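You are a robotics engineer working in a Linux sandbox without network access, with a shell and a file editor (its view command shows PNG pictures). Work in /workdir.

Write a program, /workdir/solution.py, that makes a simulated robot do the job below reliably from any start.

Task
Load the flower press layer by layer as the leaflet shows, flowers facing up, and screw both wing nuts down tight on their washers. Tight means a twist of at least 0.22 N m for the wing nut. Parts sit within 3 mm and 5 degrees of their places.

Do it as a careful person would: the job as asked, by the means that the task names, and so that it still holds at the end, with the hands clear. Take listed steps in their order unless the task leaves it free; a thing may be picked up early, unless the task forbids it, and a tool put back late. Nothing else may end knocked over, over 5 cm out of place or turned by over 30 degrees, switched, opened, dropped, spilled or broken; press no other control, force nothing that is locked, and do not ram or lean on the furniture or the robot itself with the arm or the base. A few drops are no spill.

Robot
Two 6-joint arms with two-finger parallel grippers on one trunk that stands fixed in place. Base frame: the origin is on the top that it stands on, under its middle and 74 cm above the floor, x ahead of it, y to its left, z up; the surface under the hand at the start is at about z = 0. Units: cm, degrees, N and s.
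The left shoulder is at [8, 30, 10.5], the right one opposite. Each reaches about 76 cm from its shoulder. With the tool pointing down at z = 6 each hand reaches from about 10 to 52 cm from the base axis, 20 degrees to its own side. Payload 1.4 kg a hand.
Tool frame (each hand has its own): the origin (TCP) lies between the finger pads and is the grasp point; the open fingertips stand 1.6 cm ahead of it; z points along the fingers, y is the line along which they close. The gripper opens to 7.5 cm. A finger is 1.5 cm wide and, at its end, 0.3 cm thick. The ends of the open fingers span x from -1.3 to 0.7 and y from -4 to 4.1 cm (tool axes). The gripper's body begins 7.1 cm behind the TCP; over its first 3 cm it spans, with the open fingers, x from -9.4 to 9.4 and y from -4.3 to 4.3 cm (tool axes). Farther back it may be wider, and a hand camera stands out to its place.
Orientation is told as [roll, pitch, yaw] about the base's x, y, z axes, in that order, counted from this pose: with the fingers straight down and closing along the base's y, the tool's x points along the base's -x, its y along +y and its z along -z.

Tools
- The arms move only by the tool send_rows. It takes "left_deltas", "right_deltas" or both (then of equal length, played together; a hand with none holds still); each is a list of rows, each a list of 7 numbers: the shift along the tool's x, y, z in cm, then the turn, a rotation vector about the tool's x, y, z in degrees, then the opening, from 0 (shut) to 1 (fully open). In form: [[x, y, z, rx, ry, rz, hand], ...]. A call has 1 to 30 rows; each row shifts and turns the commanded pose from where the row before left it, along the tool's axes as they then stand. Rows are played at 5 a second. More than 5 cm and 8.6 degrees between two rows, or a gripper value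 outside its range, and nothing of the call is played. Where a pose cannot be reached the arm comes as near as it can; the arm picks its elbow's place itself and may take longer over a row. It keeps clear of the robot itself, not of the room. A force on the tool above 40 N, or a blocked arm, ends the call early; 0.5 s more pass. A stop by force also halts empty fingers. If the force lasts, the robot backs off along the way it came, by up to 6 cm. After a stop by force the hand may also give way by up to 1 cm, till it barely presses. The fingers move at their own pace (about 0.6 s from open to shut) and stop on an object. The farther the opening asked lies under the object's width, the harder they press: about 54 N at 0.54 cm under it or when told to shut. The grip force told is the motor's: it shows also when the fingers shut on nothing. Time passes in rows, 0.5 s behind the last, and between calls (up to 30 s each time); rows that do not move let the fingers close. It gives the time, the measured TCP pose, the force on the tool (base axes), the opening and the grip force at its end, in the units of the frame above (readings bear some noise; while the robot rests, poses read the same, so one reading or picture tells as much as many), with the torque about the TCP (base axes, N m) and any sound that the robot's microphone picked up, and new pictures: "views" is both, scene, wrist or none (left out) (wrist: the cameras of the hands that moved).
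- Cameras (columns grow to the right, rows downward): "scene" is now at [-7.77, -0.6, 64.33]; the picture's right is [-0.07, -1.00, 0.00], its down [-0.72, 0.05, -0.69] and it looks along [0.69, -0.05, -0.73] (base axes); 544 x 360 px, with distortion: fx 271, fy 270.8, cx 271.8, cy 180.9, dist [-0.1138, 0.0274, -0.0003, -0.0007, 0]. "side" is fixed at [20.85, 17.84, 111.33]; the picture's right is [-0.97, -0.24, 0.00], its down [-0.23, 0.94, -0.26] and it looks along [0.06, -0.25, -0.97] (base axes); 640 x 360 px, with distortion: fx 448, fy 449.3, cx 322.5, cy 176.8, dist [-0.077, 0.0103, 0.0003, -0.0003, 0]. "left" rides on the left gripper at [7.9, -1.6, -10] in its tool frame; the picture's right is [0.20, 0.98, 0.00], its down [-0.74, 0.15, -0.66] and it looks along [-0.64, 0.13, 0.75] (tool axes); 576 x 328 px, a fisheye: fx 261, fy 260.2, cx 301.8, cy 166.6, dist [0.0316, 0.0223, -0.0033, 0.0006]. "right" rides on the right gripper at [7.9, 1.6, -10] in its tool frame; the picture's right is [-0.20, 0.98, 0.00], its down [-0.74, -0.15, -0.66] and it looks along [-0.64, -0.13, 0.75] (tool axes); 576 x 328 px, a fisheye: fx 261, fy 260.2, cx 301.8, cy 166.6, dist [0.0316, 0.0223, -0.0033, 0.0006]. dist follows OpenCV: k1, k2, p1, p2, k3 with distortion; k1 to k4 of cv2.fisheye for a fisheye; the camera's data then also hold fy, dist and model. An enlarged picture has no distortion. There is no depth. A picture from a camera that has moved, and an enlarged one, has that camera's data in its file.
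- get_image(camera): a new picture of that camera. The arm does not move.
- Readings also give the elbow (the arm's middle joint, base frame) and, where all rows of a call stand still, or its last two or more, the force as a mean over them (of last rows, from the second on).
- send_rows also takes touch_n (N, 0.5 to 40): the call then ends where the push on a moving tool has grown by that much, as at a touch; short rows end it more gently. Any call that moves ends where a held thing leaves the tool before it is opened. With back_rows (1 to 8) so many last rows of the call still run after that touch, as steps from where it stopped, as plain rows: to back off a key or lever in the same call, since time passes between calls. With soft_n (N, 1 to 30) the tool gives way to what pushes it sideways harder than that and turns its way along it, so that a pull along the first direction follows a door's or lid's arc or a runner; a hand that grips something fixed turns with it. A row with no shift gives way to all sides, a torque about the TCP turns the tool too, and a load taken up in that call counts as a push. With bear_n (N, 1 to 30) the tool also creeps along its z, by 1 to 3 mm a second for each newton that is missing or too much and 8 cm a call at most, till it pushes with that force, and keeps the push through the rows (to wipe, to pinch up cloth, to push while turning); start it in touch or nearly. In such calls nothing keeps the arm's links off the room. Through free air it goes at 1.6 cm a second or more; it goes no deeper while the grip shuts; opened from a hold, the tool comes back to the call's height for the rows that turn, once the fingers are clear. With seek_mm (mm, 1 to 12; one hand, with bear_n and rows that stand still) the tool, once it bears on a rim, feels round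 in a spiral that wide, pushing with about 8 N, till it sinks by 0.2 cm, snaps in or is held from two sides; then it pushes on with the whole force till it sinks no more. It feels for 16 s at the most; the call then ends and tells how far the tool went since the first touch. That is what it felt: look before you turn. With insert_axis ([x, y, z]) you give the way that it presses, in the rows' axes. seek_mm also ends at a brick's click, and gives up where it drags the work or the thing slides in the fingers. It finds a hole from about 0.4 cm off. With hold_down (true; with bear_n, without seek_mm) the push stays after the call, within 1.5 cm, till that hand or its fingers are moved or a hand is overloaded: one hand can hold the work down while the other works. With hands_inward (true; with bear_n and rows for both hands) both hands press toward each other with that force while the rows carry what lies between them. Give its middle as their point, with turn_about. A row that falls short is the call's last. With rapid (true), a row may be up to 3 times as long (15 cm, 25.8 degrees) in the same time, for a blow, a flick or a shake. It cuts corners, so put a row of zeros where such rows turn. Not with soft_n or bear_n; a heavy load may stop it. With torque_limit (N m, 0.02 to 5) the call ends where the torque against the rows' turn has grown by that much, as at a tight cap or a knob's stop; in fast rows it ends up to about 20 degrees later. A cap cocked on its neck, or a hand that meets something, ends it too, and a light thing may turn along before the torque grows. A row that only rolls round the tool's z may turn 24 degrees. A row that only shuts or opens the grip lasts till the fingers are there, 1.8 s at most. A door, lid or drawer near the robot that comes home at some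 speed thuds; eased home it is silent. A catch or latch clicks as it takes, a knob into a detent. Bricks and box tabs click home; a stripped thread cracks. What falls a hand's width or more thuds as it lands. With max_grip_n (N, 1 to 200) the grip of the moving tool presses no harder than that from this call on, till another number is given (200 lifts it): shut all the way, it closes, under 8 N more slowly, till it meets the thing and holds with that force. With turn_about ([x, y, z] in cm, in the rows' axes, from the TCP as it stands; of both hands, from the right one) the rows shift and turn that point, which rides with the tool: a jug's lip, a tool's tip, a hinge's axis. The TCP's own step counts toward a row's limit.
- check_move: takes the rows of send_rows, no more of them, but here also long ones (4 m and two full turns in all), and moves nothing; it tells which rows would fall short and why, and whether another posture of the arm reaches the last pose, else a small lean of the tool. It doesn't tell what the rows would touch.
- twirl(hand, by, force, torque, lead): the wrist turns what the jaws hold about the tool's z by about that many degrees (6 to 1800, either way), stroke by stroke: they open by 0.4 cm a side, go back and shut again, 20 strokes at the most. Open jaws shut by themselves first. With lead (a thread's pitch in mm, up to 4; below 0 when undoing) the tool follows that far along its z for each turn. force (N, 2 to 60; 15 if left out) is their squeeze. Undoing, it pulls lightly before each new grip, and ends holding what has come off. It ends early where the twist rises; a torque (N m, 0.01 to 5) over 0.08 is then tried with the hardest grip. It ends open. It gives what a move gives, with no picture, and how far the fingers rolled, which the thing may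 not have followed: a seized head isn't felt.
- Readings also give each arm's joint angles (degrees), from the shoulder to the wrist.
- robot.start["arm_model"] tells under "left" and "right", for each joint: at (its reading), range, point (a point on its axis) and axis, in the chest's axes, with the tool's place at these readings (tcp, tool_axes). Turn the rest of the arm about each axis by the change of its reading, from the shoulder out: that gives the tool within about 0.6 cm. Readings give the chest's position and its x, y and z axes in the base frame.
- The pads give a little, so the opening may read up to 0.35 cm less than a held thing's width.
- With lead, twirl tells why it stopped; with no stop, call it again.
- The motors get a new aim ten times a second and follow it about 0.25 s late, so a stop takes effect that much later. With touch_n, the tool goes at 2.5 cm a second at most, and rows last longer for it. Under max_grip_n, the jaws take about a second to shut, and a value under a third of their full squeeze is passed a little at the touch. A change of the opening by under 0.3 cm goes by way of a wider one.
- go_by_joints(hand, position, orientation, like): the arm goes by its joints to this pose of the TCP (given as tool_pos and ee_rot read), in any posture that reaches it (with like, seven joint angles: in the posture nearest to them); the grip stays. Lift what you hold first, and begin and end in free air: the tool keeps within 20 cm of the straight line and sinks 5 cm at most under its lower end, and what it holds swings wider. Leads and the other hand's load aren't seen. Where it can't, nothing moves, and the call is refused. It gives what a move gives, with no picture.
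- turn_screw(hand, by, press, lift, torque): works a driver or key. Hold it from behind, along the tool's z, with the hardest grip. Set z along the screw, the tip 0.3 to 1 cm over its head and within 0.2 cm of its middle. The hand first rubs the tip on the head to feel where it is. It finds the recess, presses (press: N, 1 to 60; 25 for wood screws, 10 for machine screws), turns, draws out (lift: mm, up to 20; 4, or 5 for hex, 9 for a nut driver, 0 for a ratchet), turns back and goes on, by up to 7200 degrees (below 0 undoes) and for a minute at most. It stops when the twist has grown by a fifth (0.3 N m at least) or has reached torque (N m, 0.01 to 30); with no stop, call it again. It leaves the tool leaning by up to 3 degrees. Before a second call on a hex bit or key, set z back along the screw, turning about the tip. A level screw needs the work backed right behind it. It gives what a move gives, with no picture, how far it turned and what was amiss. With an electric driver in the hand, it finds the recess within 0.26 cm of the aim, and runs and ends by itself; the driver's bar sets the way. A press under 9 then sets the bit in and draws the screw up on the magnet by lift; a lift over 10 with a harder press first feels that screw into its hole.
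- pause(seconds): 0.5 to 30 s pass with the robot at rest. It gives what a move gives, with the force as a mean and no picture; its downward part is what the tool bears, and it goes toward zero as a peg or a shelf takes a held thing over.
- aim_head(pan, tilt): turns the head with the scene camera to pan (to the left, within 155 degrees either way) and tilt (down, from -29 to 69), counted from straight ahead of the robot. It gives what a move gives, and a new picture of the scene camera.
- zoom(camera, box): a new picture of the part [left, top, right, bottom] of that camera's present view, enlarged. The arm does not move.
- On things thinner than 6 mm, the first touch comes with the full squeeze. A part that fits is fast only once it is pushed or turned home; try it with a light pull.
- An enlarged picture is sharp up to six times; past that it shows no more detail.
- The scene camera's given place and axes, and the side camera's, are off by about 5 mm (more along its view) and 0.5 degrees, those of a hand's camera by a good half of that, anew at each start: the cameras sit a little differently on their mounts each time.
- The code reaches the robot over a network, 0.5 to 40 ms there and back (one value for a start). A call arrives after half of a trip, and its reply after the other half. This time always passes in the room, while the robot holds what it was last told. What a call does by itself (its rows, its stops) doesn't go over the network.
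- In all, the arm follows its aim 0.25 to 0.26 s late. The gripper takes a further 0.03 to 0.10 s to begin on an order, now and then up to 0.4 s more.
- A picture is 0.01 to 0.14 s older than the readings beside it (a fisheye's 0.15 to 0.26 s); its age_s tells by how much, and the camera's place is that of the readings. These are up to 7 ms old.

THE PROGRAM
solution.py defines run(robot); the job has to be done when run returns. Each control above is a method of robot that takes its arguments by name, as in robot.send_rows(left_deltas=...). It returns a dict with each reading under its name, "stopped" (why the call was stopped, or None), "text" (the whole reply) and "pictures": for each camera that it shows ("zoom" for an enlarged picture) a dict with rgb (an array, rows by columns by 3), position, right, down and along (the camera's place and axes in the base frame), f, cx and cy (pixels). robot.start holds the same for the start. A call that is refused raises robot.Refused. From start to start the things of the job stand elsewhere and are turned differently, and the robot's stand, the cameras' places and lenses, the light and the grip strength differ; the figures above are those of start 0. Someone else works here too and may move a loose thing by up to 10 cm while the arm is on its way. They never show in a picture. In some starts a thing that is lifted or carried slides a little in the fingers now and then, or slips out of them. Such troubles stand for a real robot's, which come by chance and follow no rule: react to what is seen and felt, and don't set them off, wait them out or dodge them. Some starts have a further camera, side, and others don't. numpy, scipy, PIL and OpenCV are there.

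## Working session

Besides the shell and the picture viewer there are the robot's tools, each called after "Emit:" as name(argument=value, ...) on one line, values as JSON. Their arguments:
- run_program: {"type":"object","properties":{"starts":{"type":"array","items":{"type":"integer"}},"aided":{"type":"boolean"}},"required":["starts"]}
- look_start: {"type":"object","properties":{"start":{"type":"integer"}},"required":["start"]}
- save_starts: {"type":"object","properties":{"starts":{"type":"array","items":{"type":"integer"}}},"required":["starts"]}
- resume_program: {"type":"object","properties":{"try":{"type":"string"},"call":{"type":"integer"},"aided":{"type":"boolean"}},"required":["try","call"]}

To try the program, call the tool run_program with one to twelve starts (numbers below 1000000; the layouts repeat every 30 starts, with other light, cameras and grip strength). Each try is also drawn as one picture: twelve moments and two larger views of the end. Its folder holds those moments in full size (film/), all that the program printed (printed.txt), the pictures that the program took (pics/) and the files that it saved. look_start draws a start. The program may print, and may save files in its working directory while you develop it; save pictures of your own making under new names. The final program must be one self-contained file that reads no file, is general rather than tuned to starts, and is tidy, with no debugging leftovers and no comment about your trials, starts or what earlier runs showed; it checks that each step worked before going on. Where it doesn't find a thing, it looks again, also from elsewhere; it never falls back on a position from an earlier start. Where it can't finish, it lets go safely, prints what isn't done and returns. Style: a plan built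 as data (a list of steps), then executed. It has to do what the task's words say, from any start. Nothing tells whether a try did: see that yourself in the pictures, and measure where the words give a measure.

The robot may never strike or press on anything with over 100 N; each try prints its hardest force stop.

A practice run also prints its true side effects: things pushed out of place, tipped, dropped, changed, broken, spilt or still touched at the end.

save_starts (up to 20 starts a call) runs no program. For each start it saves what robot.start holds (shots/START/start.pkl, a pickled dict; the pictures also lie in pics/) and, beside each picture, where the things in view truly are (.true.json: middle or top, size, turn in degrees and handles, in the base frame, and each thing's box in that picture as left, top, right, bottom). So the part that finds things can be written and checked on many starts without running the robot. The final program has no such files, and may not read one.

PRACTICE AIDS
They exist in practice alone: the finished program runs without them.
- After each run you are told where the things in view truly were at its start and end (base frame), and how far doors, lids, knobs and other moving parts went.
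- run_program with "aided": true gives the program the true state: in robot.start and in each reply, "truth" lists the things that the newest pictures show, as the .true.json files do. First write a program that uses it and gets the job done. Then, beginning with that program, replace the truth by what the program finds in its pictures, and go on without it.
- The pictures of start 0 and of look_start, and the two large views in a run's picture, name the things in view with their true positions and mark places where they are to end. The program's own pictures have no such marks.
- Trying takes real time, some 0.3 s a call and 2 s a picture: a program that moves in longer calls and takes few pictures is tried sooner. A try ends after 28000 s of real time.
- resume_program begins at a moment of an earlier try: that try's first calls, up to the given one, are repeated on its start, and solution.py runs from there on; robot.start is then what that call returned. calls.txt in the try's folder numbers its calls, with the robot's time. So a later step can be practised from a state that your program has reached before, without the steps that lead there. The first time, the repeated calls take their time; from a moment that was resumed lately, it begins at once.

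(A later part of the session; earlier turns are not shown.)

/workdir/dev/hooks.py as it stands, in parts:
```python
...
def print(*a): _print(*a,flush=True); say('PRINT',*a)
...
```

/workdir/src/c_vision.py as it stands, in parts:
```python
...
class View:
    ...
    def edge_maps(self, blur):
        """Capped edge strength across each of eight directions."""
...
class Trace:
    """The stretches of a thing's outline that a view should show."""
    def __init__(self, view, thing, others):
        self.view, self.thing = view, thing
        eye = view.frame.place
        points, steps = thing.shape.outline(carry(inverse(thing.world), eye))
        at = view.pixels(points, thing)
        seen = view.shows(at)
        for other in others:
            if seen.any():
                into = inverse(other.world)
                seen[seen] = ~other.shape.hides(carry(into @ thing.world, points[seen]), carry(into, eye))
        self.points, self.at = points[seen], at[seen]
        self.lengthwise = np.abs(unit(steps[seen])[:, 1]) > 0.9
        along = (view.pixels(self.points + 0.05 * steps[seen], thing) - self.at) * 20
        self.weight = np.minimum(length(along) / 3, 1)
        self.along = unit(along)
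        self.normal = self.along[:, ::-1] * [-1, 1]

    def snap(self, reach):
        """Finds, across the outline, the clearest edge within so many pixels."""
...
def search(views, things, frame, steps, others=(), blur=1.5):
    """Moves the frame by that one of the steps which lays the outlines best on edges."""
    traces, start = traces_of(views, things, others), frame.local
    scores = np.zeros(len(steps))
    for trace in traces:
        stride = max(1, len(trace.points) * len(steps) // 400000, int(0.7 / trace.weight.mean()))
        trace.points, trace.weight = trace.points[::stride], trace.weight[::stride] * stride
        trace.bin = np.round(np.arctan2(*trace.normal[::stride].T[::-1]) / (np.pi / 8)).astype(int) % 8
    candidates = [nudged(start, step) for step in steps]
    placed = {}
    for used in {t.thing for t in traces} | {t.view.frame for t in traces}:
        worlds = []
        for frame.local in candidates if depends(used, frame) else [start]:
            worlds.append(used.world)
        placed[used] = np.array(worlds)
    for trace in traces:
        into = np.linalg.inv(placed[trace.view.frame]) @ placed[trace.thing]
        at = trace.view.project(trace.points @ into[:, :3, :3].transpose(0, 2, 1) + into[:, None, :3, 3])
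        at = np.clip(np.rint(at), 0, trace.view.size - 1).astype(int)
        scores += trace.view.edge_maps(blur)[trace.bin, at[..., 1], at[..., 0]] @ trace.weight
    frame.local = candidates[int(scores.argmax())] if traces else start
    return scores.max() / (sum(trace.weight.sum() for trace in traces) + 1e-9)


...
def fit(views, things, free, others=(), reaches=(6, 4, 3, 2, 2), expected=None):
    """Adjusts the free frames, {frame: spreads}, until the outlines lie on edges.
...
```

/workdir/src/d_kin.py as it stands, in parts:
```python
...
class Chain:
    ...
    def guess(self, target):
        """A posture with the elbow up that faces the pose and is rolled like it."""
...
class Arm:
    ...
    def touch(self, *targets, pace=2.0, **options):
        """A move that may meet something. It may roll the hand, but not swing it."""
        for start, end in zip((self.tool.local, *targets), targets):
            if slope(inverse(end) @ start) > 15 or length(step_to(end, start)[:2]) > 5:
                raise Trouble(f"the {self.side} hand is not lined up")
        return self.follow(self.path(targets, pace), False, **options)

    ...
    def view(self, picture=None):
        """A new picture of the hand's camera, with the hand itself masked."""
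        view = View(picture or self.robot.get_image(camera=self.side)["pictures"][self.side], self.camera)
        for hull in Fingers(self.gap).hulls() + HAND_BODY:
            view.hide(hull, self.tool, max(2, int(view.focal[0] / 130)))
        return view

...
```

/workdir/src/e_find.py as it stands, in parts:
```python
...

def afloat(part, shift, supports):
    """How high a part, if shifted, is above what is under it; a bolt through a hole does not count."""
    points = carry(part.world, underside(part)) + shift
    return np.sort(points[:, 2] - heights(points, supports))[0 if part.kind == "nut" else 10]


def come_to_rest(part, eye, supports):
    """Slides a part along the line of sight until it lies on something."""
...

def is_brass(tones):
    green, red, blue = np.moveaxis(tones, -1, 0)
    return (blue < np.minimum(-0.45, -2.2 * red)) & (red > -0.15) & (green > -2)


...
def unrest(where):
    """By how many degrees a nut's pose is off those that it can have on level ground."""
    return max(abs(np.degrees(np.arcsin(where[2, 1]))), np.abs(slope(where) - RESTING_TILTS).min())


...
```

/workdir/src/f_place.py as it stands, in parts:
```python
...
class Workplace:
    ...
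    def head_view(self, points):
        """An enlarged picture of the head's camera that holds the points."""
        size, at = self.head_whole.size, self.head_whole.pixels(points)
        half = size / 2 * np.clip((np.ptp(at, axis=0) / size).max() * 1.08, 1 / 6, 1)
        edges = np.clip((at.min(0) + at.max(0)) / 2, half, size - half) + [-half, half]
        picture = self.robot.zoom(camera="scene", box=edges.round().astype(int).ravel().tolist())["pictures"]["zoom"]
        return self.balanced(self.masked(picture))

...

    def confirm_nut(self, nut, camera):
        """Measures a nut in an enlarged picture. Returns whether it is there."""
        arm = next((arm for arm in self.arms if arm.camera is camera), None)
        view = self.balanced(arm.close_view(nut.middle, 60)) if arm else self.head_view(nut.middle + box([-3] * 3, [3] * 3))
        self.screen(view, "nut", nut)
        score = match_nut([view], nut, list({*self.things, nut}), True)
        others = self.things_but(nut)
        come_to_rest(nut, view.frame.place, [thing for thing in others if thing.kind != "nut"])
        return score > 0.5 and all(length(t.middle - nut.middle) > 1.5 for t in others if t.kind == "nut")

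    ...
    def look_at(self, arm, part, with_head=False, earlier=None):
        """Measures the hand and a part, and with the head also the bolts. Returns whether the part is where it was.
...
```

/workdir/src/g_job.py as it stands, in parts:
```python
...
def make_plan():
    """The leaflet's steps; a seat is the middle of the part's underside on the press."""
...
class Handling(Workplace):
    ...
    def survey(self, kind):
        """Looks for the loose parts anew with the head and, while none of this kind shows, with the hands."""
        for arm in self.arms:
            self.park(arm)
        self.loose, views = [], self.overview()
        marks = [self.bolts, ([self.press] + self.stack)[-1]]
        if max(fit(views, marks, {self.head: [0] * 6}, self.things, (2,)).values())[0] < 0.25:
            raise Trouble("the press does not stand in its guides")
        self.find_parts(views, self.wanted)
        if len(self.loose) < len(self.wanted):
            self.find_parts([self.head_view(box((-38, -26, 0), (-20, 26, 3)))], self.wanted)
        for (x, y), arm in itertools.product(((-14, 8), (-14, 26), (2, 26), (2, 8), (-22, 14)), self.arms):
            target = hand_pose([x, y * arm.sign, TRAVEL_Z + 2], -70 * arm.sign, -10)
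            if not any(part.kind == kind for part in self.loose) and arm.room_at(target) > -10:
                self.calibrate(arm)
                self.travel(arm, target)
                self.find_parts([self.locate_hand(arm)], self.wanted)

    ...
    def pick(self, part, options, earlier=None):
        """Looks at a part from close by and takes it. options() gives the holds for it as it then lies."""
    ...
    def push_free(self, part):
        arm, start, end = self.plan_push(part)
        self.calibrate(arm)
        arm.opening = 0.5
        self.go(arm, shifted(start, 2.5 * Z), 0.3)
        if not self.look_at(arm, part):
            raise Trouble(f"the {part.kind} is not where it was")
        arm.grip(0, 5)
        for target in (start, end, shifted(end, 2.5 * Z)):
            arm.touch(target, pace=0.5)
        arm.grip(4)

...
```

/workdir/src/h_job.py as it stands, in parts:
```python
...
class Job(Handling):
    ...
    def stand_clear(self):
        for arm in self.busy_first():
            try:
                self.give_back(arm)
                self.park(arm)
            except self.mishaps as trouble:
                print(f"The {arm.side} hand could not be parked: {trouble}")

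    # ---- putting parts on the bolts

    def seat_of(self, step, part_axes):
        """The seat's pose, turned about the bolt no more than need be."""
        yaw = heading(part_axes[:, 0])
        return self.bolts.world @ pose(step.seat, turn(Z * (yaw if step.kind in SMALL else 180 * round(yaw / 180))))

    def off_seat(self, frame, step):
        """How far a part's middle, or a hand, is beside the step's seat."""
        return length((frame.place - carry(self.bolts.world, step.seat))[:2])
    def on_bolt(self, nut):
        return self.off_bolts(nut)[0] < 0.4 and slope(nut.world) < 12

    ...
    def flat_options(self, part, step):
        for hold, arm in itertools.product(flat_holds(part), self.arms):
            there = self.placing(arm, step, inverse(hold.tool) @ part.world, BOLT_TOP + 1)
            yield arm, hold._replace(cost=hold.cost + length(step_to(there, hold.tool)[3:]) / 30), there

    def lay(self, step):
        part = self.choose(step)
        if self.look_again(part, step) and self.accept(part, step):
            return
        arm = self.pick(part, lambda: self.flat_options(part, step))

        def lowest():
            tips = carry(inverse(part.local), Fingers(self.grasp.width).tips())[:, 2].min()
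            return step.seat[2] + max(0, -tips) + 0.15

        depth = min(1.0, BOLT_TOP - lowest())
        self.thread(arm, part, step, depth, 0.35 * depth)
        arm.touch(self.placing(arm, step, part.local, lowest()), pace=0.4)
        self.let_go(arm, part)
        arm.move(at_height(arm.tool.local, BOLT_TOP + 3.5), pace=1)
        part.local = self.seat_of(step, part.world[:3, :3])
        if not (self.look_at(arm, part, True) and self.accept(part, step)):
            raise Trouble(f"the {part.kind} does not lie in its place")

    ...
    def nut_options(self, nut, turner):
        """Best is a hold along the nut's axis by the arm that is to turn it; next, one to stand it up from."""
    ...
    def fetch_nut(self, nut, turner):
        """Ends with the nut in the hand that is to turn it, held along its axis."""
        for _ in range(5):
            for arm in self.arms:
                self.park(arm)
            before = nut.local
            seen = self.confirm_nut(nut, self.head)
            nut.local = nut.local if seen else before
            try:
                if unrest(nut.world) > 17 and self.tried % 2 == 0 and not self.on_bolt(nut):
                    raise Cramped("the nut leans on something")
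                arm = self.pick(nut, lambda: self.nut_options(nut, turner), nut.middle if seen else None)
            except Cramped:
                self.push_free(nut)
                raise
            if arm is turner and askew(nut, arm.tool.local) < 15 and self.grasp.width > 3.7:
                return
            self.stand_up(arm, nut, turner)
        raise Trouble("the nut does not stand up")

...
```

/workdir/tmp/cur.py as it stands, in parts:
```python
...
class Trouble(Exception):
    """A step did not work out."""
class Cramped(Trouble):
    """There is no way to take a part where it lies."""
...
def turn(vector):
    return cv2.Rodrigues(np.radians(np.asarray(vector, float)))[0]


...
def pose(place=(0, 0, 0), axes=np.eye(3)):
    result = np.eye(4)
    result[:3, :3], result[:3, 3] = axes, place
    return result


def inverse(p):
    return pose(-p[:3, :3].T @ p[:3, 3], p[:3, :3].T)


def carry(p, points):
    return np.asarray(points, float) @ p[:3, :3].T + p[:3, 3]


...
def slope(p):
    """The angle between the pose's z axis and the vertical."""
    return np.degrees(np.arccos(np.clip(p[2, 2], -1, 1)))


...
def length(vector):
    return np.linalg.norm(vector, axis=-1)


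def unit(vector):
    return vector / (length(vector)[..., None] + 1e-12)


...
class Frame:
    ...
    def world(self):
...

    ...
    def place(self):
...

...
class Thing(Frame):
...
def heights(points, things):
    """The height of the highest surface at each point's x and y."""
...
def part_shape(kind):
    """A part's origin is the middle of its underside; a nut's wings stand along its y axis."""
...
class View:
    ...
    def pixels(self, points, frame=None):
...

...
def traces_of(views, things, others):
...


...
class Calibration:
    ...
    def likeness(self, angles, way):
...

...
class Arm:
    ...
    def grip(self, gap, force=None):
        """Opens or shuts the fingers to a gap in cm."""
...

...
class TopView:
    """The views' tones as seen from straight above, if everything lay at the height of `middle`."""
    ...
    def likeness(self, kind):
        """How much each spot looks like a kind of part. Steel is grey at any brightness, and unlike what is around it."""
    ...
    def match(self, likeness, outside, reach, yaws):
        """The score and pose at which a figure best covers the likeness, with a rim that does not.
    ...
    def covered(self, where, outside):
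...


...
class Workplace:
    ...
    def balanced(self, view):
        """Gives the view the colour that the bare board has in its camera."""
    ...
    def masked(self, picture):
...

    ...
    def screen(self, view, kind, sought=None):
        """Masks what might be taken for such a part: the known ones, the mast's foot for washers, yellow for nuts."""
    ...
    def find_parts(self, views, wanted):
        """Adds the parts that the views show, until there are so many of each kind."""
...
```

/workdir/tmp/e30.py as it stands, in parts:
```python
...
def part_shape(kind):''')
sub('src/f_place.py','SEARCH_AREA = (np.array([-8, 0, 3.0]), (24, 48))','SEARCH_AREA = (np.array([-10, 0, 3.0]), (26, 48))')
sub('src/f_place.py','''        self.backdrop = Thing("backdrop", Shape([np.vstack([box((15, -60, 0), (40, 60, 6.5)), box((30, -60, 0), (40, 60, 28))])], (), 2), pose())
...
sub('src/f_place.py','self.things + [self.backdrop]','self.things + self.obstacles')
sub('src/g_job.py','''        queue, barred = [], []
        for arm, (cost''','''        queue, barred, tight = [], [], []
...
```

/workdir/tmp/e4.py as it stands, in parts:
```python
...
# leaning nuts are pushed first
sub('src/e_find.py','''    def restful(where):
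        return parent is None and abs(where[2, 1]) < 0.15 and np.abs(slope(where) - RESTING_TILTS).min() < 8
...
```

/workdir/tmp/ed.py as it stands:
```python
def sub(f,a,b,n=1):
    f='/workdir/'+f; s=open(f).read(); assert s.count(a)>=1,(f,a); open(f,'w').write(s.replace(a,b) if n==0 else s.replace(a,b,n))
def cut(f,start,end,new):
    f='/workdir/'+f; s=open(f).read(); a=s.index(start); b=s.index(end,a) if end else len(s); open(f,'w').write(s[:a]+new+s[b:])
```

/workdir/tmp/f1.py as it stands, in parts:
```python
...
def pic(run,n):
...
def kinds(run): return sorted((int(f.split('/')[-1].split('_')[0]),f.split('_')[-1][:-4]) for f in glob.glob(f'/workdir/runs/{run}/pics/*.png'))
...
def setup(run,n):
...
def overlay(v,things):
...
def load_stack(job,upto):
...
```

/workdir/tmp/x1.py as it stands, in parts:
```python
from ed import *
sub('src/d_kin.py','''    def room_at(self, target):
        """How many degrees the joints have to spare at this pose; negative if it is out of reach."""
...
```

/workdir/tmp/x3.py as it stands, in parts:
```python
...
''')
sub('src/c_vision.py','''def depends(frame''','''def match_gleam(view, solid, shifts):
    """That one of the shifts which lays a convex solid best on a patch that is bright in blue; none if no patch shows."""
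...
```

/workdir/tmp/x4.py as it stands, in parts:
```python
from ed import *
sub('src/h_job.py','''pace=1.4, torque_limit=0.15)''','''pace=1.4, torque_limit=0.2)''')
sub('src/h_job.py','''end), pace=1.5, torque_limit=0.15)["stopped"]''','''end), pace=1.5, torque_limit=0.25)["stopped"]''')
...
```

View /workdir/tmp/s.png

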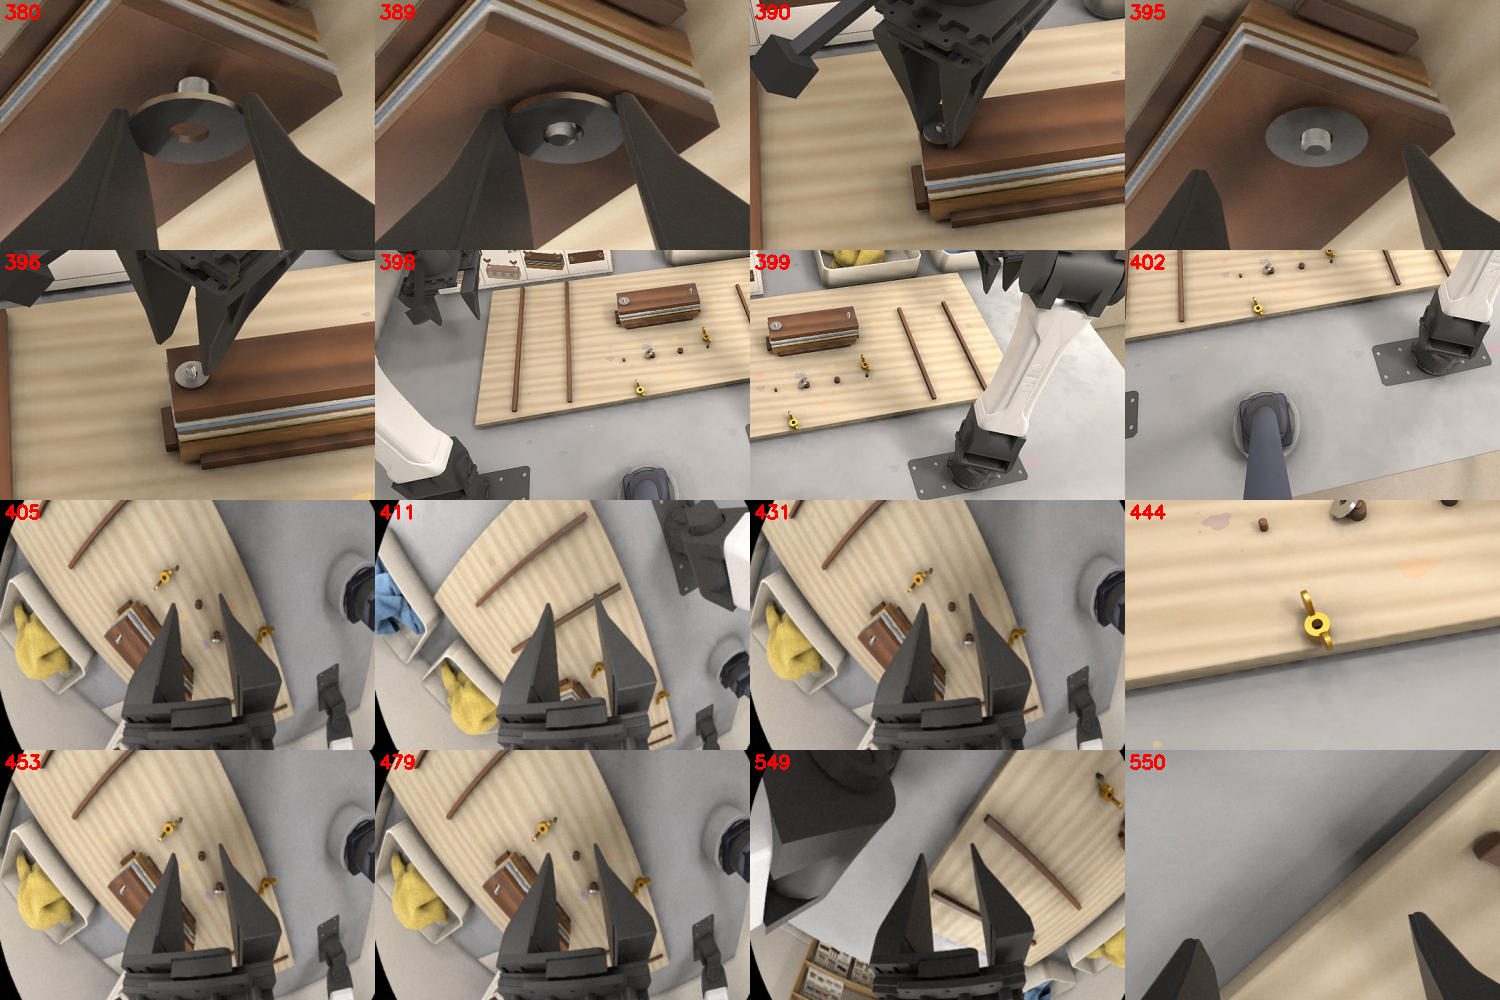

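```bash
cd /workdir/tmp; cat > f2.py <<'EOF'
from f1 import *
run='043_start3032'; job=setup(run,3032); load_stack(job,8)
ims=[]
P=np.array([-11,3,2.7])
for n in (398,399,402):
    v=job.balanced(job.masked(pic(run,n))); x,y=v.pixels(P).astype(int); im=np.pad(v.image.astype(np.uint8),((40,40),(40,40),(0,0)))[y+10:y+70,x+10:x+70]; ims.append(cv2.resize(im[...,::-1],(360,360),interpolation=cv2.INTER_CUBIC))
im=pic(run,405)['rgb'][...,::-1]; ims.append(cv2.resize(im[170:230,305:365],(360,360),interpolation=cv2.INTER_CUBIC))
r2=[cv2.resize(pic(run,n)['rgb'][...,::-1],(480,300)) for n in (325,329,444)]
cv2.imwrite('s.png',np.vstack([np.hstack(ims),np.hstack(r2)]))
EOF
python3 f2.py; sed -n '285,312p' ../runs/043_start3032/calls.txt
```

```text
head 0.9592138723181775
285 531.3 s send_rows
286 531.3 s get_image
287 532.4 s zoom
288 534.2 s send_rows
289 535.7 s send_rows
290 537.7 s send_rows
291 540.4 s send_rows
292 541.9 s send_rows
293 542.7 s go_by_joints
294 544.2 s send_rows
295 545.8 s send_rows
296 551.4 s send_rows
297 551.4 s zoom
298 551.5 s zoom
299 555.2 s zoom
300 555.7 s zoom
301 556.5 s zoom
302 560.2 s check_move
303 565.6 s send_rows
304 567.9 s send_rows
305 568.0 s get_image
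306 568.1 s zoom
307 569.8 s send_rows
308 572.2 s send_rows
309 572.2 s get_image
310 572.4 s zoom
311 574.3 s send_rows
312 576.2 s send_rows
```

View /workdir/tmp/s.png

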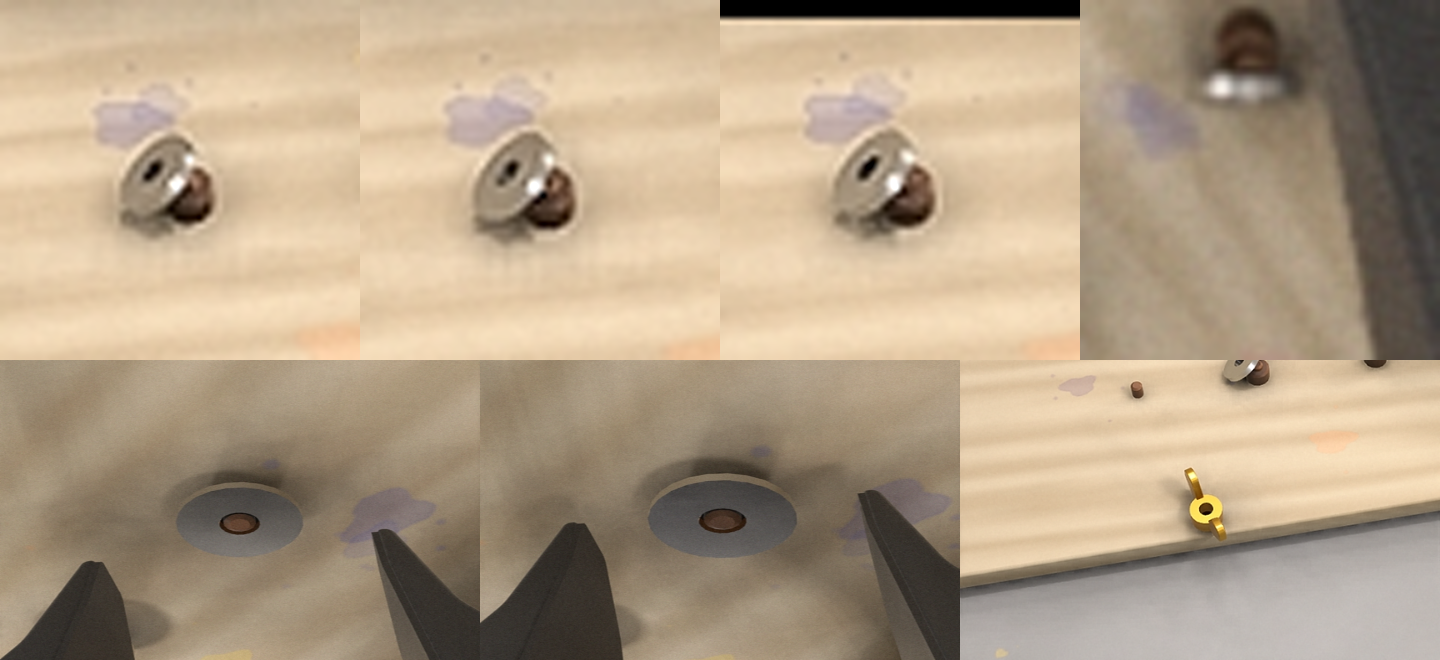

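```bash
cd /workdir/tmp; cat ../dev/askew.py; cat > f3.py <<'EOF'
from f1 import *
run='043_start3032'; job=setup(run,3032); load_stack(job,8)
pd=S.pin_down; tm=S.TopView.match
def pd2(v,p,*a,**k):
    r=pd(v,p,*a,**k); print('   q',round(r,2),p.middle,'tilt',round(S.slope(p.world)),p.world[:3,2]); return r
def tm2(s,*a):
    r=tm(s,*a); print('cand',round(float(r[0]),2),r[1][:3,3]); return r
S.pin_down=pd2; S.TopView.match=tm2
for ns in ((398,399),(402,),(424,425),(441,442)):
    views=[job.balanced(job.masked(pic(run,z))) for z in ns]; job.loose=[]
    print(ns); job.find_parts(views,['washer']); print(len(job.loose))
EOF
python3 f3.py
```

```text
_no=Job.nut_options
def _no2(s,nut,turner):
    for arm,hold,there in _no(s,nut,turner):
        a=askew(nut,hold.tool)
        yield arm,hold._replace(cost=hold.cost-(6 if 8.5<a<=12 and hold.width>3.7 and arm is turner else 0)),there
Job.nut_options=_no2
_th=Job.thread; N=[0]
def _th2(s,arm,part,*a):
    _th(s,arm,part,*a)
    if part.kind=='nut':
        N[0]+=1; print('threaded, askew',round(askew(part,arm.tool.local),1),s.off_bolts(part))
        if N[0]==2: raise Trouble('forced')
Job.thread=_th2
def run(robot):
    job,_=load(robot,*RESUME); Job.prepare=lambda s:None
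    try:
        job.execute(); print('DONE',ROB.n,round(time.time()-T0))
    except (Trouble, robot.Refused) as trouble:
        print(f"Stopped: {trouble}. Not done:", len(job.remaining))
    except Exception: print(traceback.format_exc())
    finally:
        job.stand_clear()
head 0.9592138723181775
(398, 399)
cand 0.68 [-34.43 -29.29   3.  ]
   q 0.3 [-33.88 -30.86   0.15] tilt 0 [-0.  0.  1.]
cand 0.68 [  8.   -45.43   3.  ]
   q 0.43 [ 10.37 -47.93   0.15] tilt 0 [-0. -0.  1.]
cand 0.64 [-22.57  40.86   3.  ]
   q 0.67 [-21.41  43.64  -0.22] tilt 12 [-0.14 -0.15  0.98]
cand 0.63 [ 13.29 -28.14   3.  ]
   q 0.54 [ 15.68 -29.54   0.15] tilt 0 [-0.  0.  1.]
cand 0.61 [-29.71  27.86   3.  ]
   q 0.45 [-29.07  29.08   0.15] tilt 0 [ 0. -0.  1.]
cand 0.66 [-32.43  28.     3.  ]
   q 0.28 [-32.16  29.03   0.15] tilt 0 [-0. -0.  1.]
cand 0.61 [-27.86  46.86   3.  ]
   q 0.26 [-26.08  47.96   0.15] tilt 0 [ 0. -0.  1.]
cand 0.6 [13.29 -4.14  3.  ]
   q 0.33 [15.36 -4.02  0.15] tilt 0 [-0.  0.  1.]
cand 0.59 [ 10. -47.   3.]
   q 0.6 [ 11.95 -49.35   0.15] tilt 0 [-0. -0.  1.]
0
(402,)
cand 0.68 [-34.43 -12.     3.  ]
   q 0.51 [-33.93 -13.05   0.15] tilt 0 [-0.  0.  1.]
cand 0.64 [-29.86  28.     3.  ]
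   q 0.6 [-29.13  29.04   0.15] tilt 0 [ 0. -0.  1.]
cand 0.65 [-32.57  27.86   3.  ]
   q 0.4 [-32.21  29.01   0.15] tilt 0 [-0. -0.  1.]
cand 0.61 [-34.43 -29.29   3.  ]
   q 0.32 [-33.92 -30.83   0.15] tilt 0 [-0.  0.  1.]
cand 0.58 [-21.43  28.14   3.  ]
   q 0.41 [-19.99  29.27   0.15] tilt 0 [-0. -0.  1.]
cand 0.56 [-21.29  25.57   3.  ]
   q 0.48 [-19.78  26.56   0.15] tilt 0 [-0. -0.  1.]
cand 0.57 [-21.43  22.86   3.  ]
   q 0.6 [-19.66  23.07   0.15] tilt 0 [ 0. -0.  1.]
cand 0.56 [-21.57 -12.57   3.  ]
   q 0.45 [-20.05 -13.1    0.15] tilt 0 [-0. -0.  1.]
cand 0.56 [-21.57 -15.29   3.  ]
   q 0.43 [-19.81 -16.12   0.15] tilt 0 [0. 0. 1.]
0
(424, 425)
cand 0.69 [-34.43 -29.29   3.  ]
   q 0.32 [-33.91 -30.84   0.15] tilt 0 [-0.  0.  1.]
cand 0.64 [  8.   -45.43   3.  ]
   q 0.54 [ 10.75 -48.36  -0.24] tilt 13 [-0.07 -0.22  0.97]
cand 0.63 [-22.57  40.86   3.  ]
   q 0.72 [-21.65  43.31   0.35] tilt 18 [-0.27 -0.14  0.95]
cand 0.63 [ 13.29 -28.     3.  ]
1
(441, 442)
cand 0.69 [-34.43 -29.29   3.  ]
   q 0.3 [-33.88 -30.86   0.15] tilt 0 [-0.  0.  1.]
cand 0.64 [-22.57  40.86   3.  ]
   q 0.68 [-21.83  43.08   0.73] tilt 14 [-0.21 -0.11  0.97]
cand 0.63 [-28.14  46.86   3.  ]
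   q 0.29 [-28.04  49.11   0.15] tilt 0 [-0. -0.  1.]
cand 0.61 [-31.71  34.14   3.  ]
   q 0.59 [-30.48  35.83   0.15] tilt 0 [ 0. -0.  1.]
cand 0.61 [ 13.29 -28.14   3.  ]
   q 0.57 [ 15.68 -29.55   0.15] tilt 0 [-0.  0.  1.]
cand 0.61 [-29.71  27.86   3.  ]
   q 0.45 [-29.07  29.08   0.15] tilt 0 [ 0. -0.  1.]
cand 0.65 [-32.43  28.     3.  ]
   q 0.28 [-32.18  29.03   0.15] tilt 0 [-0. -0.  1.]
cand 0.59 [13.29 -4.14  3.  ]
   q 0.31 [15.36 -4.04  0.15] tilt 0 [-0.  0.  1.]
cand 0.58 [  8.57 -46.     3.  ]
   q 0.52 [ 10.14 -47.94  -0.17] tilt 18 [-0.31 -0.02  0.95]
0
```

```bash
cd /workdir/tmp; cat > f4.py <<'EOF'
from f1 import *
ims=[]
for run,n,ns,k in (('043_start3032',3032,(398,399),8),('043_start3032',3032,(8,9),0)):
    job=setup(run,n); load_stack(job,k)
    views=[job.balanced(job.masked(pic(run,z))) for z in ns]
    for v in views: job.screen(v,'washer')
    top=S.TopView(views,*S.SEARCH_AREA,7); L=top.likeness('washer')
    d=S.length(top.points[...,:2]-[-9,0]); L2=L*(0.4+0.6*np.exp(-(d/19)**6))
    ims.append((np.clip(L2,0,1)*255).astype(np.uint8)[::-1,::-1])
    for i in range(7):
        s,w=top.match(L2,S.outside_washer,2,[0]); print(round(float(s),2),w[:2,3],end=' | '); L2[top.covered(w,S.outside_washer)]=0
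    print()
cv2.imwrite('s.png',np.hstack(ims))
EOF
python3 f4.py
```

```text
head 0.9592138723181775
0.46 [-21.29   6.57] | 0.45 [-21.29   9.29] | 0.43 [-21.14   0.14] | 0.48 [-21.14   2.86] | 0.42 [-9.  4.] | 0.42 [-21.29  12.  ] | 0.4 [-21.29  -2.57] | 
head 0.9592138723181775
0.76 [-11.  -3.] | 0.73 [-11.   3.] | 0.45 [-21.29   6.43] | 0.41 [-21.29   9.14] | 0.42 [-21.29  11.71] | 0.39 [-21.14   3.71] | 0.41 [-21.14   1.  ] | 
```

View /workdir/tmp/s.png

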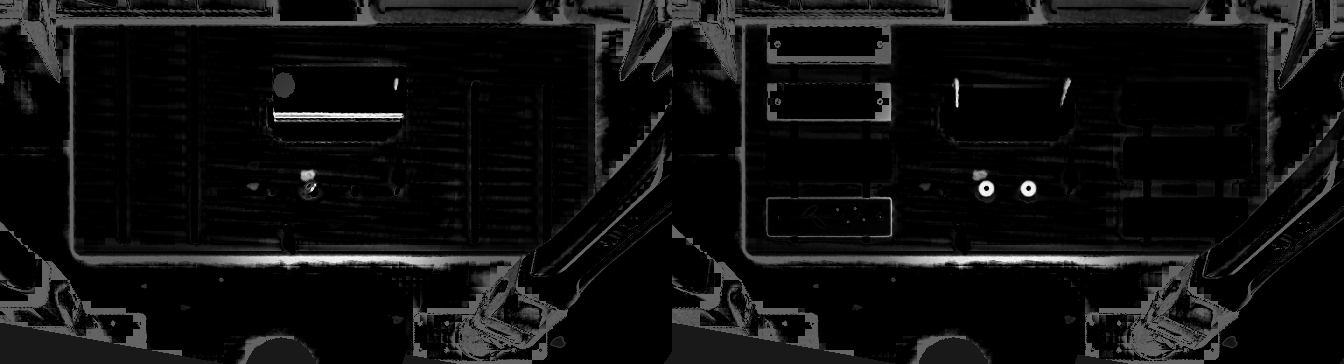

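```bash
cd /workdir; cp -r src src_bak8; cd tmp; cat > e31.py <<'EOF'
from ed import *
sub('src/d_kin.py','slope(inverse(end) @ start) > 15 or','slope(inverse(end) @ start) > 30 or')
sub('src/c_vision.py','''        self.normal = self.along[:, ::-1] * [-1, 1]
''','''        self.normal = self.along[:, ::-1] * [-1, 1]
        self.bin = np.round(np.arctan2(*self.normal.T[::-1]) / (np.pi / 8)).astype(int) % 8
''')
sub('src/c_vision.py','''        trace.points, trace.weight = trace.points[::stride], trace.weight[::stride] * stride
        trace.bin = np.round(np.arctan2(*trace.normal[::stride].T[::-1]) / (np.pi / 8)).astype(int) % 8
''','''        trace.points, trace.bin, trace.weight = trace.points[::stride], trace.bin[::stride], trace.weight[::stride] * stride
''')
sub('src/e_find.py','''[0 if part.kind == "nut" else 10]''','''[0 if part.kind == "nut" or leans(part) else 10]''')
sub('src/e_find.py','''def afloat(part''','''def leans(part):
    return part.kind == "washer" and slope(part.world) > 20


def afloat(part''')
sub('src/e_find.py','''def is_brass(''','''def washer_ovals(view, middle):
    """For each tilt of a washer, its outline in an enlarged picture if it lay at a point."""
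    for tilt, way in [(0, 0), *itertools.product((20, 40, 60), range(0, 360, 30))]:
        yield Trace(view, Thing("washer", part_shape("washer"), pose(middle, turn(Z * way) @ turn(X * tilt))), [])


def find_by_outline(view, ovals, supports):
    """The washer whose outline fits best, and how well. A leaning one mirrors the board and has no colour of its own."""
    maps, eye, guesses, results = view.edge_maps(1.5), view.frame.place, [], []
    for oval in ovals:
        offsets = np.rint(view.pixels(oval.thing.place) - oval.at).astype(int)
        scores = sum(np.roll(maps[b], (down, right), (0, 1)) * w for b, (right, down), w in zip(oval.bin, offsets, oval.weight))
        spot = np.unravel_index(scores.argmax(), scores.shape)[::-1]
        guesses.append((scores.max() / np.sqrt(oval.weight.sum()), spot, oval.thing.local))
    for _, spot, where in sorted(guesses, key=lambda guess: guess[0])[-8:]:
        ray = view.frame.world[:3, :3] @ np.r_[(spot - view.centre) / view.focal, 1]
        washer = Thing("washer", part_shape("washer"), pose(eye + ray * (where[2, 3] - eye[2]) / ray[2], where[:3, :3]))
        for _ in range(2):
            come_to_rest(washer, eye, supports)
            quality = fit([view], [washer], {washer: [0.1] * 3 + [8] * 3}, supports + [washer], (5, 4, 3, 2, 2))[washer][0]
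        foot = min(carry(washer.world, washer.shape.corners), key=lambda point: point[2])
        results.append((quality - 0.3 * leans(washer) * min(1, abs(foot[2] - heights(foot[None], supports)[0])), washer))
    return max(results, key=lambda result: result[0])


def is_brass(''')
EOF
python3 e31.py; cat > f5.py <<'EOF'
from f1 import *
import time
def test(run,n,ns,k,mid=None):
    job=setup(run,n); load_stack(job,k); out=[]
    for z in ns:
        v=job.balanced(job.masked(pic(run,z))); t=time.time()
        ray=v.frame.world[:3,:3]@np.r_[(v.size/2-v.centre)/v.focal,1]; m=v.frame.place+ray*(2.5-v.frame.place[2])/ray[2] if mid is None else np.array(mid)
        ov=list(S.washer_ovals(v,m)); job.screen(v,'washer')
        q,w=S.find_by_outline(v,ov,job.things); print(z,round(q,2),w.middle,round(S.slope(w.world)),w.world[:3,2],round(time.time()-t,1))
        out.append(overlay(v,[w]))
    return out
ims=test('043_start3032',3032,(398,402),8,[-11,3,2.5])+test('043_start3032',3032,(443,444),8)+test('043_start3032',3032,(10,12),0)
cv2.imwrite('s.png',np.vstack([np.hstack(ims[:3]),np.hstack(ims[3:])]))
EOF
python3 f5.py
```

```text
head 0.9592138723181775
398 0.95 [-11.38   3.63   2.87] 5 [0.08 0.   1.  ] 1.5
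402 0.93 [-11.39   3.6    2.86] 6 [0.1  0.03 0.99] 1.5
head 0.9592138723181775
443 0.83 [ -1.83 -19.37   2.78] 67 [ 0.   -0.92  0.4 ] 1.4
444 0.61 [-20.19  10.85   2.78] 67 [ 0.92 -0.    0.4 ] 1.4
head 0.9592138723181775
10 0.93 [-11.07  -3.04   2.85] 1 [-0.01  0.01  1.  ] 1.3
12 0.89 [-11.02   2.99   2.79] 4 [-0.06 -0.04  1.  ] 1.3
```

View /workdir/tmp/s.png

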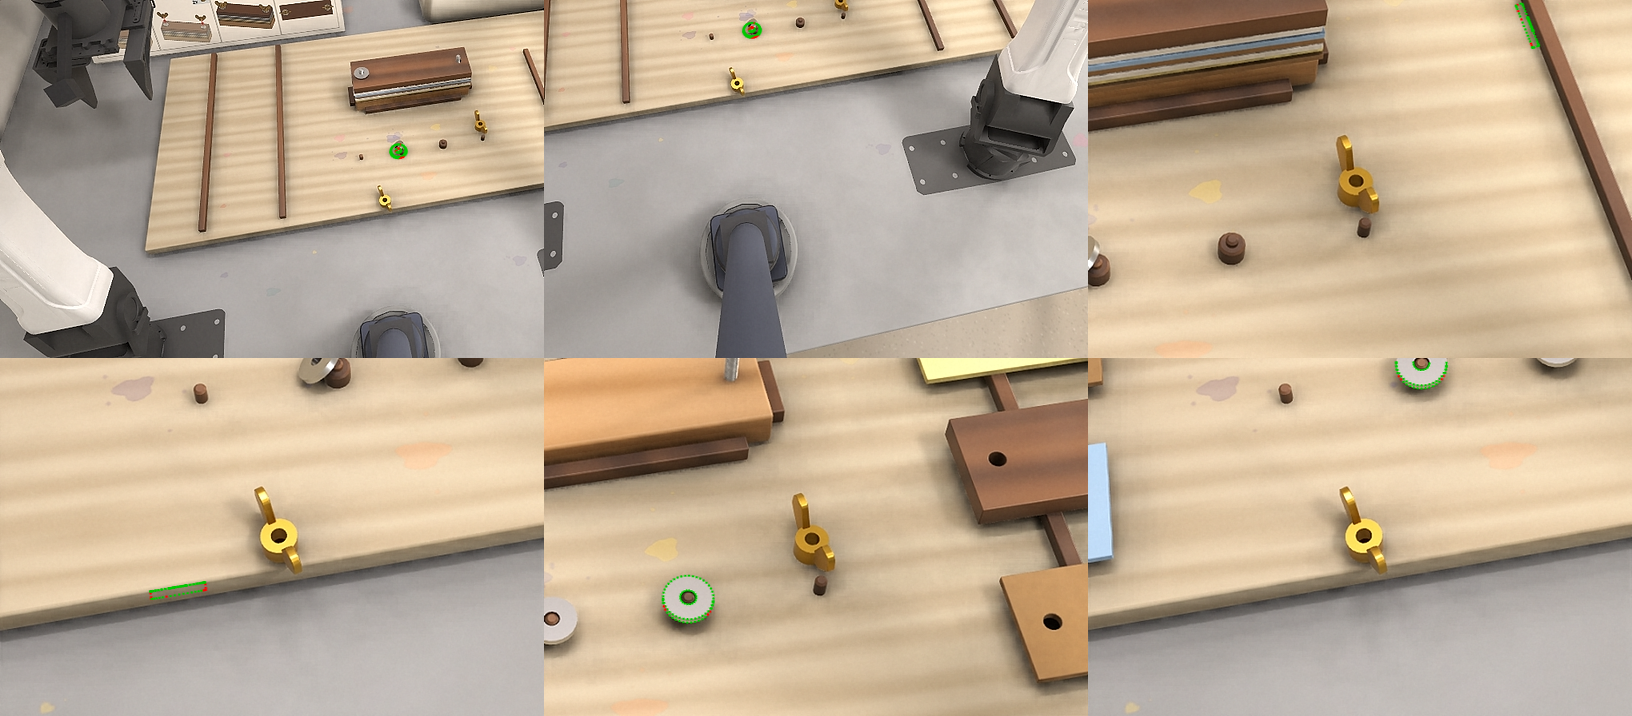

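```bash
cd /workdir; cmp solution.py tmp/final_v2.py && echo same; diff -r src src_bak8 | head -80
```

```text
same
diff -r src/c_vision.py src_bak8/c_vision.py
104d103
<         self.bin = np.round(np.arctan2(*self.normal.T[::-1]) / (np.pi / 8)).astype(int) % 8
137c136,137
<         trace.points, trace.bin, trace.weight = trace.points[::stride], trace.bin[::stride], trace.weight[::stride] * stride
---
>         trace.points, trace.weight = trace.points[::stride], trace.weight[::stride] * stride
>         trace.bin = np.round(np.arctan2(*trace.normal[::stride].T[::-1]) / (np.pi / 8)).astype(int) % 8
diff -r src/d_kin.py src_bak8/d_kin.py
187c187
<             if slope(inverse(end) @ start) > 30 or length(step_to(end, start)[:2]) > 5:
---
>             if slope(inverse(end) @ start) > 15 or length(step_to(end, start)[:2]) > 5:
diff -r src/e_find.py src_bak8/e_find.py
80,83d79
< def leans(part):
<     return part.kind == "washer" and slope(part.world) > 20
< 
< 
87c83
<     return np.sort(points[:, 2] - heights(points, supports))[0 if part.kind == "nut" or leans(part) else 10]
---
>     return np.sort(points[:, 2] - heights(points, supports))[0 if part.kind == "nut" else 10]
142,166d137
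< 
< 
< def washer_ovals(view, middle):
<     """For each tilt of a washer, its outline in an enlarged picture if it lay at a point."""
<     for tilt, way in [(0, 0), *itertools.product((20, 40, 60), range(0, 360, 30))]:
<         yield Trace(view, Thing("washer", part_shape("washer"), pose(middle, turn(Z * way) @ turn(X * tilt))), [])
< 
< 
< def find_by_outline(view, ovals, supports):
<     """The washer whose outline fits best, and how well. A leaning one mirrors the board and has no colour of its own."""
<     maps, eye, guesses, results = view.edge_maps(1.5), view.frame.place, [], []
<     for oval in ovals:
<         offsets = np.rint(view.pixels(oval.thing.place) - oval.at).astype(int)
<         scores = sum(np.roll(maps[b], (down, right), (0, 1)) * w for b, (right, down), w in zip(oval.bin, offsets, oval.weight))
<         spot = np.unravel_index(scores.argmax(), scores.shape)[::-1]
<         guesses.append((scores.max() / np.sqrt(oval.weight.sum()), spot, oval.thing.local))
<     for _, spot, where in sorted(guesses, key=lambda guess: guess[0])[-8:]:
<         ray = view.frame.world[:3, :3] @ np.r_[(spot - view.centre) / view.focal, 1]
<         washer = Thing("washer", part_shape("washer"), pose(eye + ray * (where[2, 3] - eye[2]) / ray[2], where[:3, :3]))
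<         for _ in range(2):
<             come_to_rest(washer, eye, supports)
<             quality = fit([view], [washer], {washer: [0.1] * 3 + [8] * 3}, supports + [washer], (5, 4, 3, 2, 2))[washer][0]
<         foot = min(carry(washer.world, washer.shape.corners), key=lambda point: point[2])
<         results.append((quality - 0.3 * leans(washer) * min(1, abs(foot[2] - heights(foot[None], supports)[0])), washer))
<     return max(results, key=lambda result: result[0])
```

```bash
cd /workdir/tmp; cat > e32.py <<'EOF'
from ed import *
cut('src/e_find.py','def washer_ovals(','def is_brass(','''def faces(view, washer):
    """Whether a view shows a washer's face rather than its edge."""
    return washer.world[:3, 2] @ unit(view.frame.place - washer.place) > 0.35


def washer_ovals(view, middle):
    """The outlines that a washer at a point may have in a view, level or leaning."""
    tilts = [np.eye(3)] + [turn(Z * way) @ turn(X * tilt) for tilt in (20, 40, 60) for way in range(0, 360, 30)]
    washers = [Thing("washer", part_shape("washer"), pose(middle, axes)) for axes in tilts]
    return [oval for oval in traces_of([view], washers, []) if faces(view, oval.thing)]


def find_by_outline(view, ovals, supports):
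    """The washer that fits an enlarged view best, and how well. A leaning one mirrors the board and has no tone of its own."""
    maps, eye, guesses, results = view.edge_maps(1.5), view.frame.place, [], [(0, None)]
    for oval in ovals:
        offsets = np.rint(view.pixels(oval.thing.place) - oval.at).astype(int)
        scores = sum(weight * np.roll(maps[way], offset, (1, 0)) for way, offset, weight in zip(oval.bin, offsets, oval.weight))
        spot = np.unravel_index(scores.argmax(), scores.shape)[::-1]
        guesses.append((scores.max() / np.sqrt(oval.weight.sum()), spot, oval.thing.local))
    for _, spot, where in sorted(guesses, key=lambda guess: guess[0])[-8:]:
        ray = view.frame.world[:3, :3] @ np.r_[(spot - view.centre) / view.focal, 1]
        washer = Thing("washer", part_shape("washer"), pose(eye + ray * (where[2, 3] - eye[2]) / ray[2], where[:3, :3]))
        for _ in range(2):
            come_to_rest(washer, eye, supports)
            quality = fit([view], [washer], {washer: [0.1] * 3 + [8] * 3}, supports + [washer], (5, 4, 3, 2, 2))[washer][0]
        foot = min(carry(washer.world, washer.shape.corners), key=lambda point: point[2])
        hanging = leans(washer) * min(1, abs(foot[2] - heights(foot[None], supports)[0]))
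        results.append((faces(view, washer) * quality - 0.3 * hanging, washer))
    return max(results, key=lambda result: result[0])


''')
sub('src/f_place.py','''    def confirm_nut(''','''    def trace_washers(self, count):
        """Looks for so many washers by their outlines, in enlarged pictures of the press and the ground in front of it."""
        for middle in np.array([(-12, 0, 2.5), (-1, 7, 5), (-1, -7, 5), (-13, 14, 2.5), (-13, -14, 2.5)]):
            view = self.head_view(middle[None])
            ovals = washer_ovals(view, middle)
            while True:
                self.screen(view, "washer")
                view.maps = {}
                quality, washer = find_by_outline(view, ovals, self.things)
                if quality < 0.72:
                    break
                self.loose.append(washer)
                if (count := count - 1) == 0:
                    return

    def press_shows(self, views):
        """Whether the bolts or the top of the stack show about where they should be."""
        for mark in (([self.press] + self.stack)[-1], self.bolts):
            known = mark.local
            quality = fit(views, [mark], {mark: [0.3, 0.3, 0.2, 0, 0, 1.5]}, self.things, (4, 3, 2, 2))[mark][0]
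            mark.local = known
            if quality > 0.25:
                return True
        return False

    def confirm_nut(''')
sub('src/g_job.py','''        marks = [self.bolts, ([self.press] + self.stack)[-1]]
        if max(fit(views, marks, {self.head: [0] * 6}, self.things, (2,)).values())[0] < 0.25:
            raise Trouble("the press does not stand in its guides")
''','''        if not self.press_shows(views):
            raise Trouble("the press does not stand in its guides")
        if kind == "washer":
            self.trace_washers(self.wanted.count(kind))
''')
sub('src/g_job.py','''        if not self.look_at(arm, part):
            raise Trouble(f"the {part.kind} is not where it was")
        arm.grip(0, 5)
''','''        self.look_at(arm, part)
        arm.grip(0, 5)
''')
sub('src/h_job.py','''        arm = self.pick(part, lambda: self.flat_options(part, step))
''','''        arm = self.pick_or_free(part, lambda: self.flat_options(part, step), leans(part))
''')
sub('src/h_job.py','''            try:
                if unrest(nut.world) > 17 and self.tried % 2 == 0 and not self.on_bolt(nut):
                    raise Cramped("the nut leans on something")
                arm = self.pick(nut, lambda: self.nut_options(nut, turner), nut.middle if seen else None)
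            except Cramped:
                self.push_free(nut)
                raise
''','''            leaning = unrest(nut.world) > 17 and not self.on_bolt(nut)
            arm = self.pick_or_free(nut, lambda: self.nut_options(nut, turner), leaning, nut.middle if seen else None)
''')
sub('src/h_job.py','''    # ---- putting parts on the bolts
''','''    def pick_or_free(self, part, options, leaning, earlier=None):
        """Picks a part up. If it is cramped, and on every other try if it leans, pushes it free for the next try."""
        try:
            if leaning and self.tried % 2 == 0:
                raise Cramped(f"the {part.kind} leans on something")
            return self.pick(part, options, earlier)
        except Cramped:
            self.push_free(part)
            raise

    # ---- putting parts on the bolts
''')
EOF
python3 e32.py; cat > f6.py <<'EOF'
from f1 import *
import time
from multiprocessing import Pool
def one(a):
    run,n=a; job=setup(run,n); out=[]
    ks=kinds(run); hp=job.head_whole.frame.local if 0 else None
    for i,(z,k) in enumerate(ks):
        if k!='zoom' or z<9: continue
        p=pic(run,z)
        if p['position'][2]<40 or p['f']<1400: continue
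        if ks[i-1][1]!='zoom' or pic(run,ks[i-1][0])['position'][2]<40: 
            if ks[i-1][0]>z-2: continue
        v=job.balanced(job.masked(p))
        ray=v.frame.world[:3,:3]@np.r_[(v.size/2-v.centre)/v.focal,1]; m=v.frame.place+ray*(2.5-v.frame.place[2])/ray[2]
        job.fitted=[]; job.wanted=[s.kind for s in S.make_plan()]
        if z>300: load_stack(job,7)
        ov=S.washer_ovals(v,m); job.screen(v,'washer')
        q,w=S.find_by_outline(v,ov,job.things); out.append(f'{run} {z} {q:.2f} {w.middle if w else ""} {round(S.slope(w.world)) if w else ""}')
    return out
with Pool(4) as p:
    for o in p.map(one,[(f'043_start{n}',n) for n in (3030,3032,3045,3049)]): print('\n'.join(o))
EOF
time python3 f6.py; nproc
```

```text
head 0.9406583320858447
043_start3030 10 0.91 [-11.05   2.99   2.84] 1
043_start3030 12 0.93 [-11.06   2.98   2.85] 1
043_start3030 93 0.93 [-11.06  -3.03   2.84] 1
043_start3030 95 0.91 [-11.05   2.99   2.84] 1
043_start3030 355 0.91 [-11.05   2.99   2.82] 1
043_start3030 356 0.91 [-11.06   2.97   2.84] 1
043_start3030 531 0.46 [  2.26 -19.53   3.49] 52
043_start3030 585 0.52 [-12.38  12.61   2.3 ] 23
043_start3030 716 0.49 [-14.5   -7.23   2.69] 55
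043_start3032 10 0.93 [-11.07  -3.04   2.85] 1
043_start3032 12 0.89 [-11.02   2.99   2.79] 4
043_start3032 176 0.93 [-11.07  -3.04   2.85] 1
043_start3032 177 0.92 [-11.02   2.99   2.8 ] 4
043_start3032 342 0.93 [-11.07  -3.04   2.85] 1
043_start3032 343 0.57 [-11.74   3.6    3.25] 25
043_start3032 400 0.56 [-11.37   3.25   3.4 ] 47
043_start3032 401 0.54 [-11.34   3.52   2.86] 4
043_start3032 426 0.54 [-15.64 -19.7    3.15] 26
043_start3032 427 0.58 [-11.74   3.58   3.25] 25
043_start3032 443 0.52 [-11.37   3.26   3.39] 47
043_start3032 444 0.46 [-11.68   3.66   3.2 ] 23
043_start3032 449 0.56 [-11.36   3.25   3.39] 47
043_start3032 450 0.58 [-11.73   3.58   3.24] 25
043_start3032 475 0.52 [-15.63 -19.7    3.16] 26
043_start3032 476 0.51 [-11.34   3.52   2.85] 4
043_start3032 485 0.57 [-15.67 -19.72   3.15] 25
043_start3032 486 0.51 [-11.91   3.59   3.43] 36
043_start3032 511 0.54 [-11.37   3.27   3.39] 46
043_start3032 512 0.54 [-11.7    3.57   3.23] 23
043_start3032 537 0.52 [-11.36   3.27   3.39] 46
043_start3032 538 0.51 [-11.41   3.5    2.84] 18
043_start3032 543 0.56 [-11.35   3.22   3.39] 50
043_start3032 544 0.53 [-11.3    3.52   2.82] 2
043_start3045 10 0.51 [-22.89   9.23   0.55] 25
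043_start3045 389 0.51 [-22.89   9.24   0.55] 25
043_start3045 480 0.51 [-15.86  -5.52   2.4 ] 28
043_start3045 521 0.62 [-4.6   7.21  7.65] 15
043_start3045 780 0.74 [-0.05 -7.23  7.55] 2
043_start3045 801 0.71 [-0.06 -7.24  7.54] 2
043_start3045 823 0.75 [-0.04 -7.23  7.55] 2
043_start3045 847 0.74 [-4.74 -7.54  7.67] 20
043_start3045 856 0.49 [-4.88 -7.52  7.85] 20
043_start3045 870 0.73 [-0.03 -7.23  7.55] 2
043_start3045 891 0.73 [-0.04 -7.23  7.55] 3
043_start3045 919 0.75 [-0.07 -7.27  7.55] 2
043_start3045 948 0.73 [-0.13 -7.27  7.58] 3
043_start3045 957 0.50 [-4.94 -7.54  7.87] 24
043_start3049 12 0.90 [-11.05   2.97   2.84] 2
043_start3049 404 0.69 [22.52 -9.59  0.56] 25
043_start3049 420 0.52 [-16.59  10.54   2.57] 37
043_start3049 564 0.57 [-16.45  10.2    2.33] 23
043_start3049 565 0.52 [-16.43  10.33   2.56] 40
2
real	0m52.414s
user	1m29.955s
sys	0m1.180s
```

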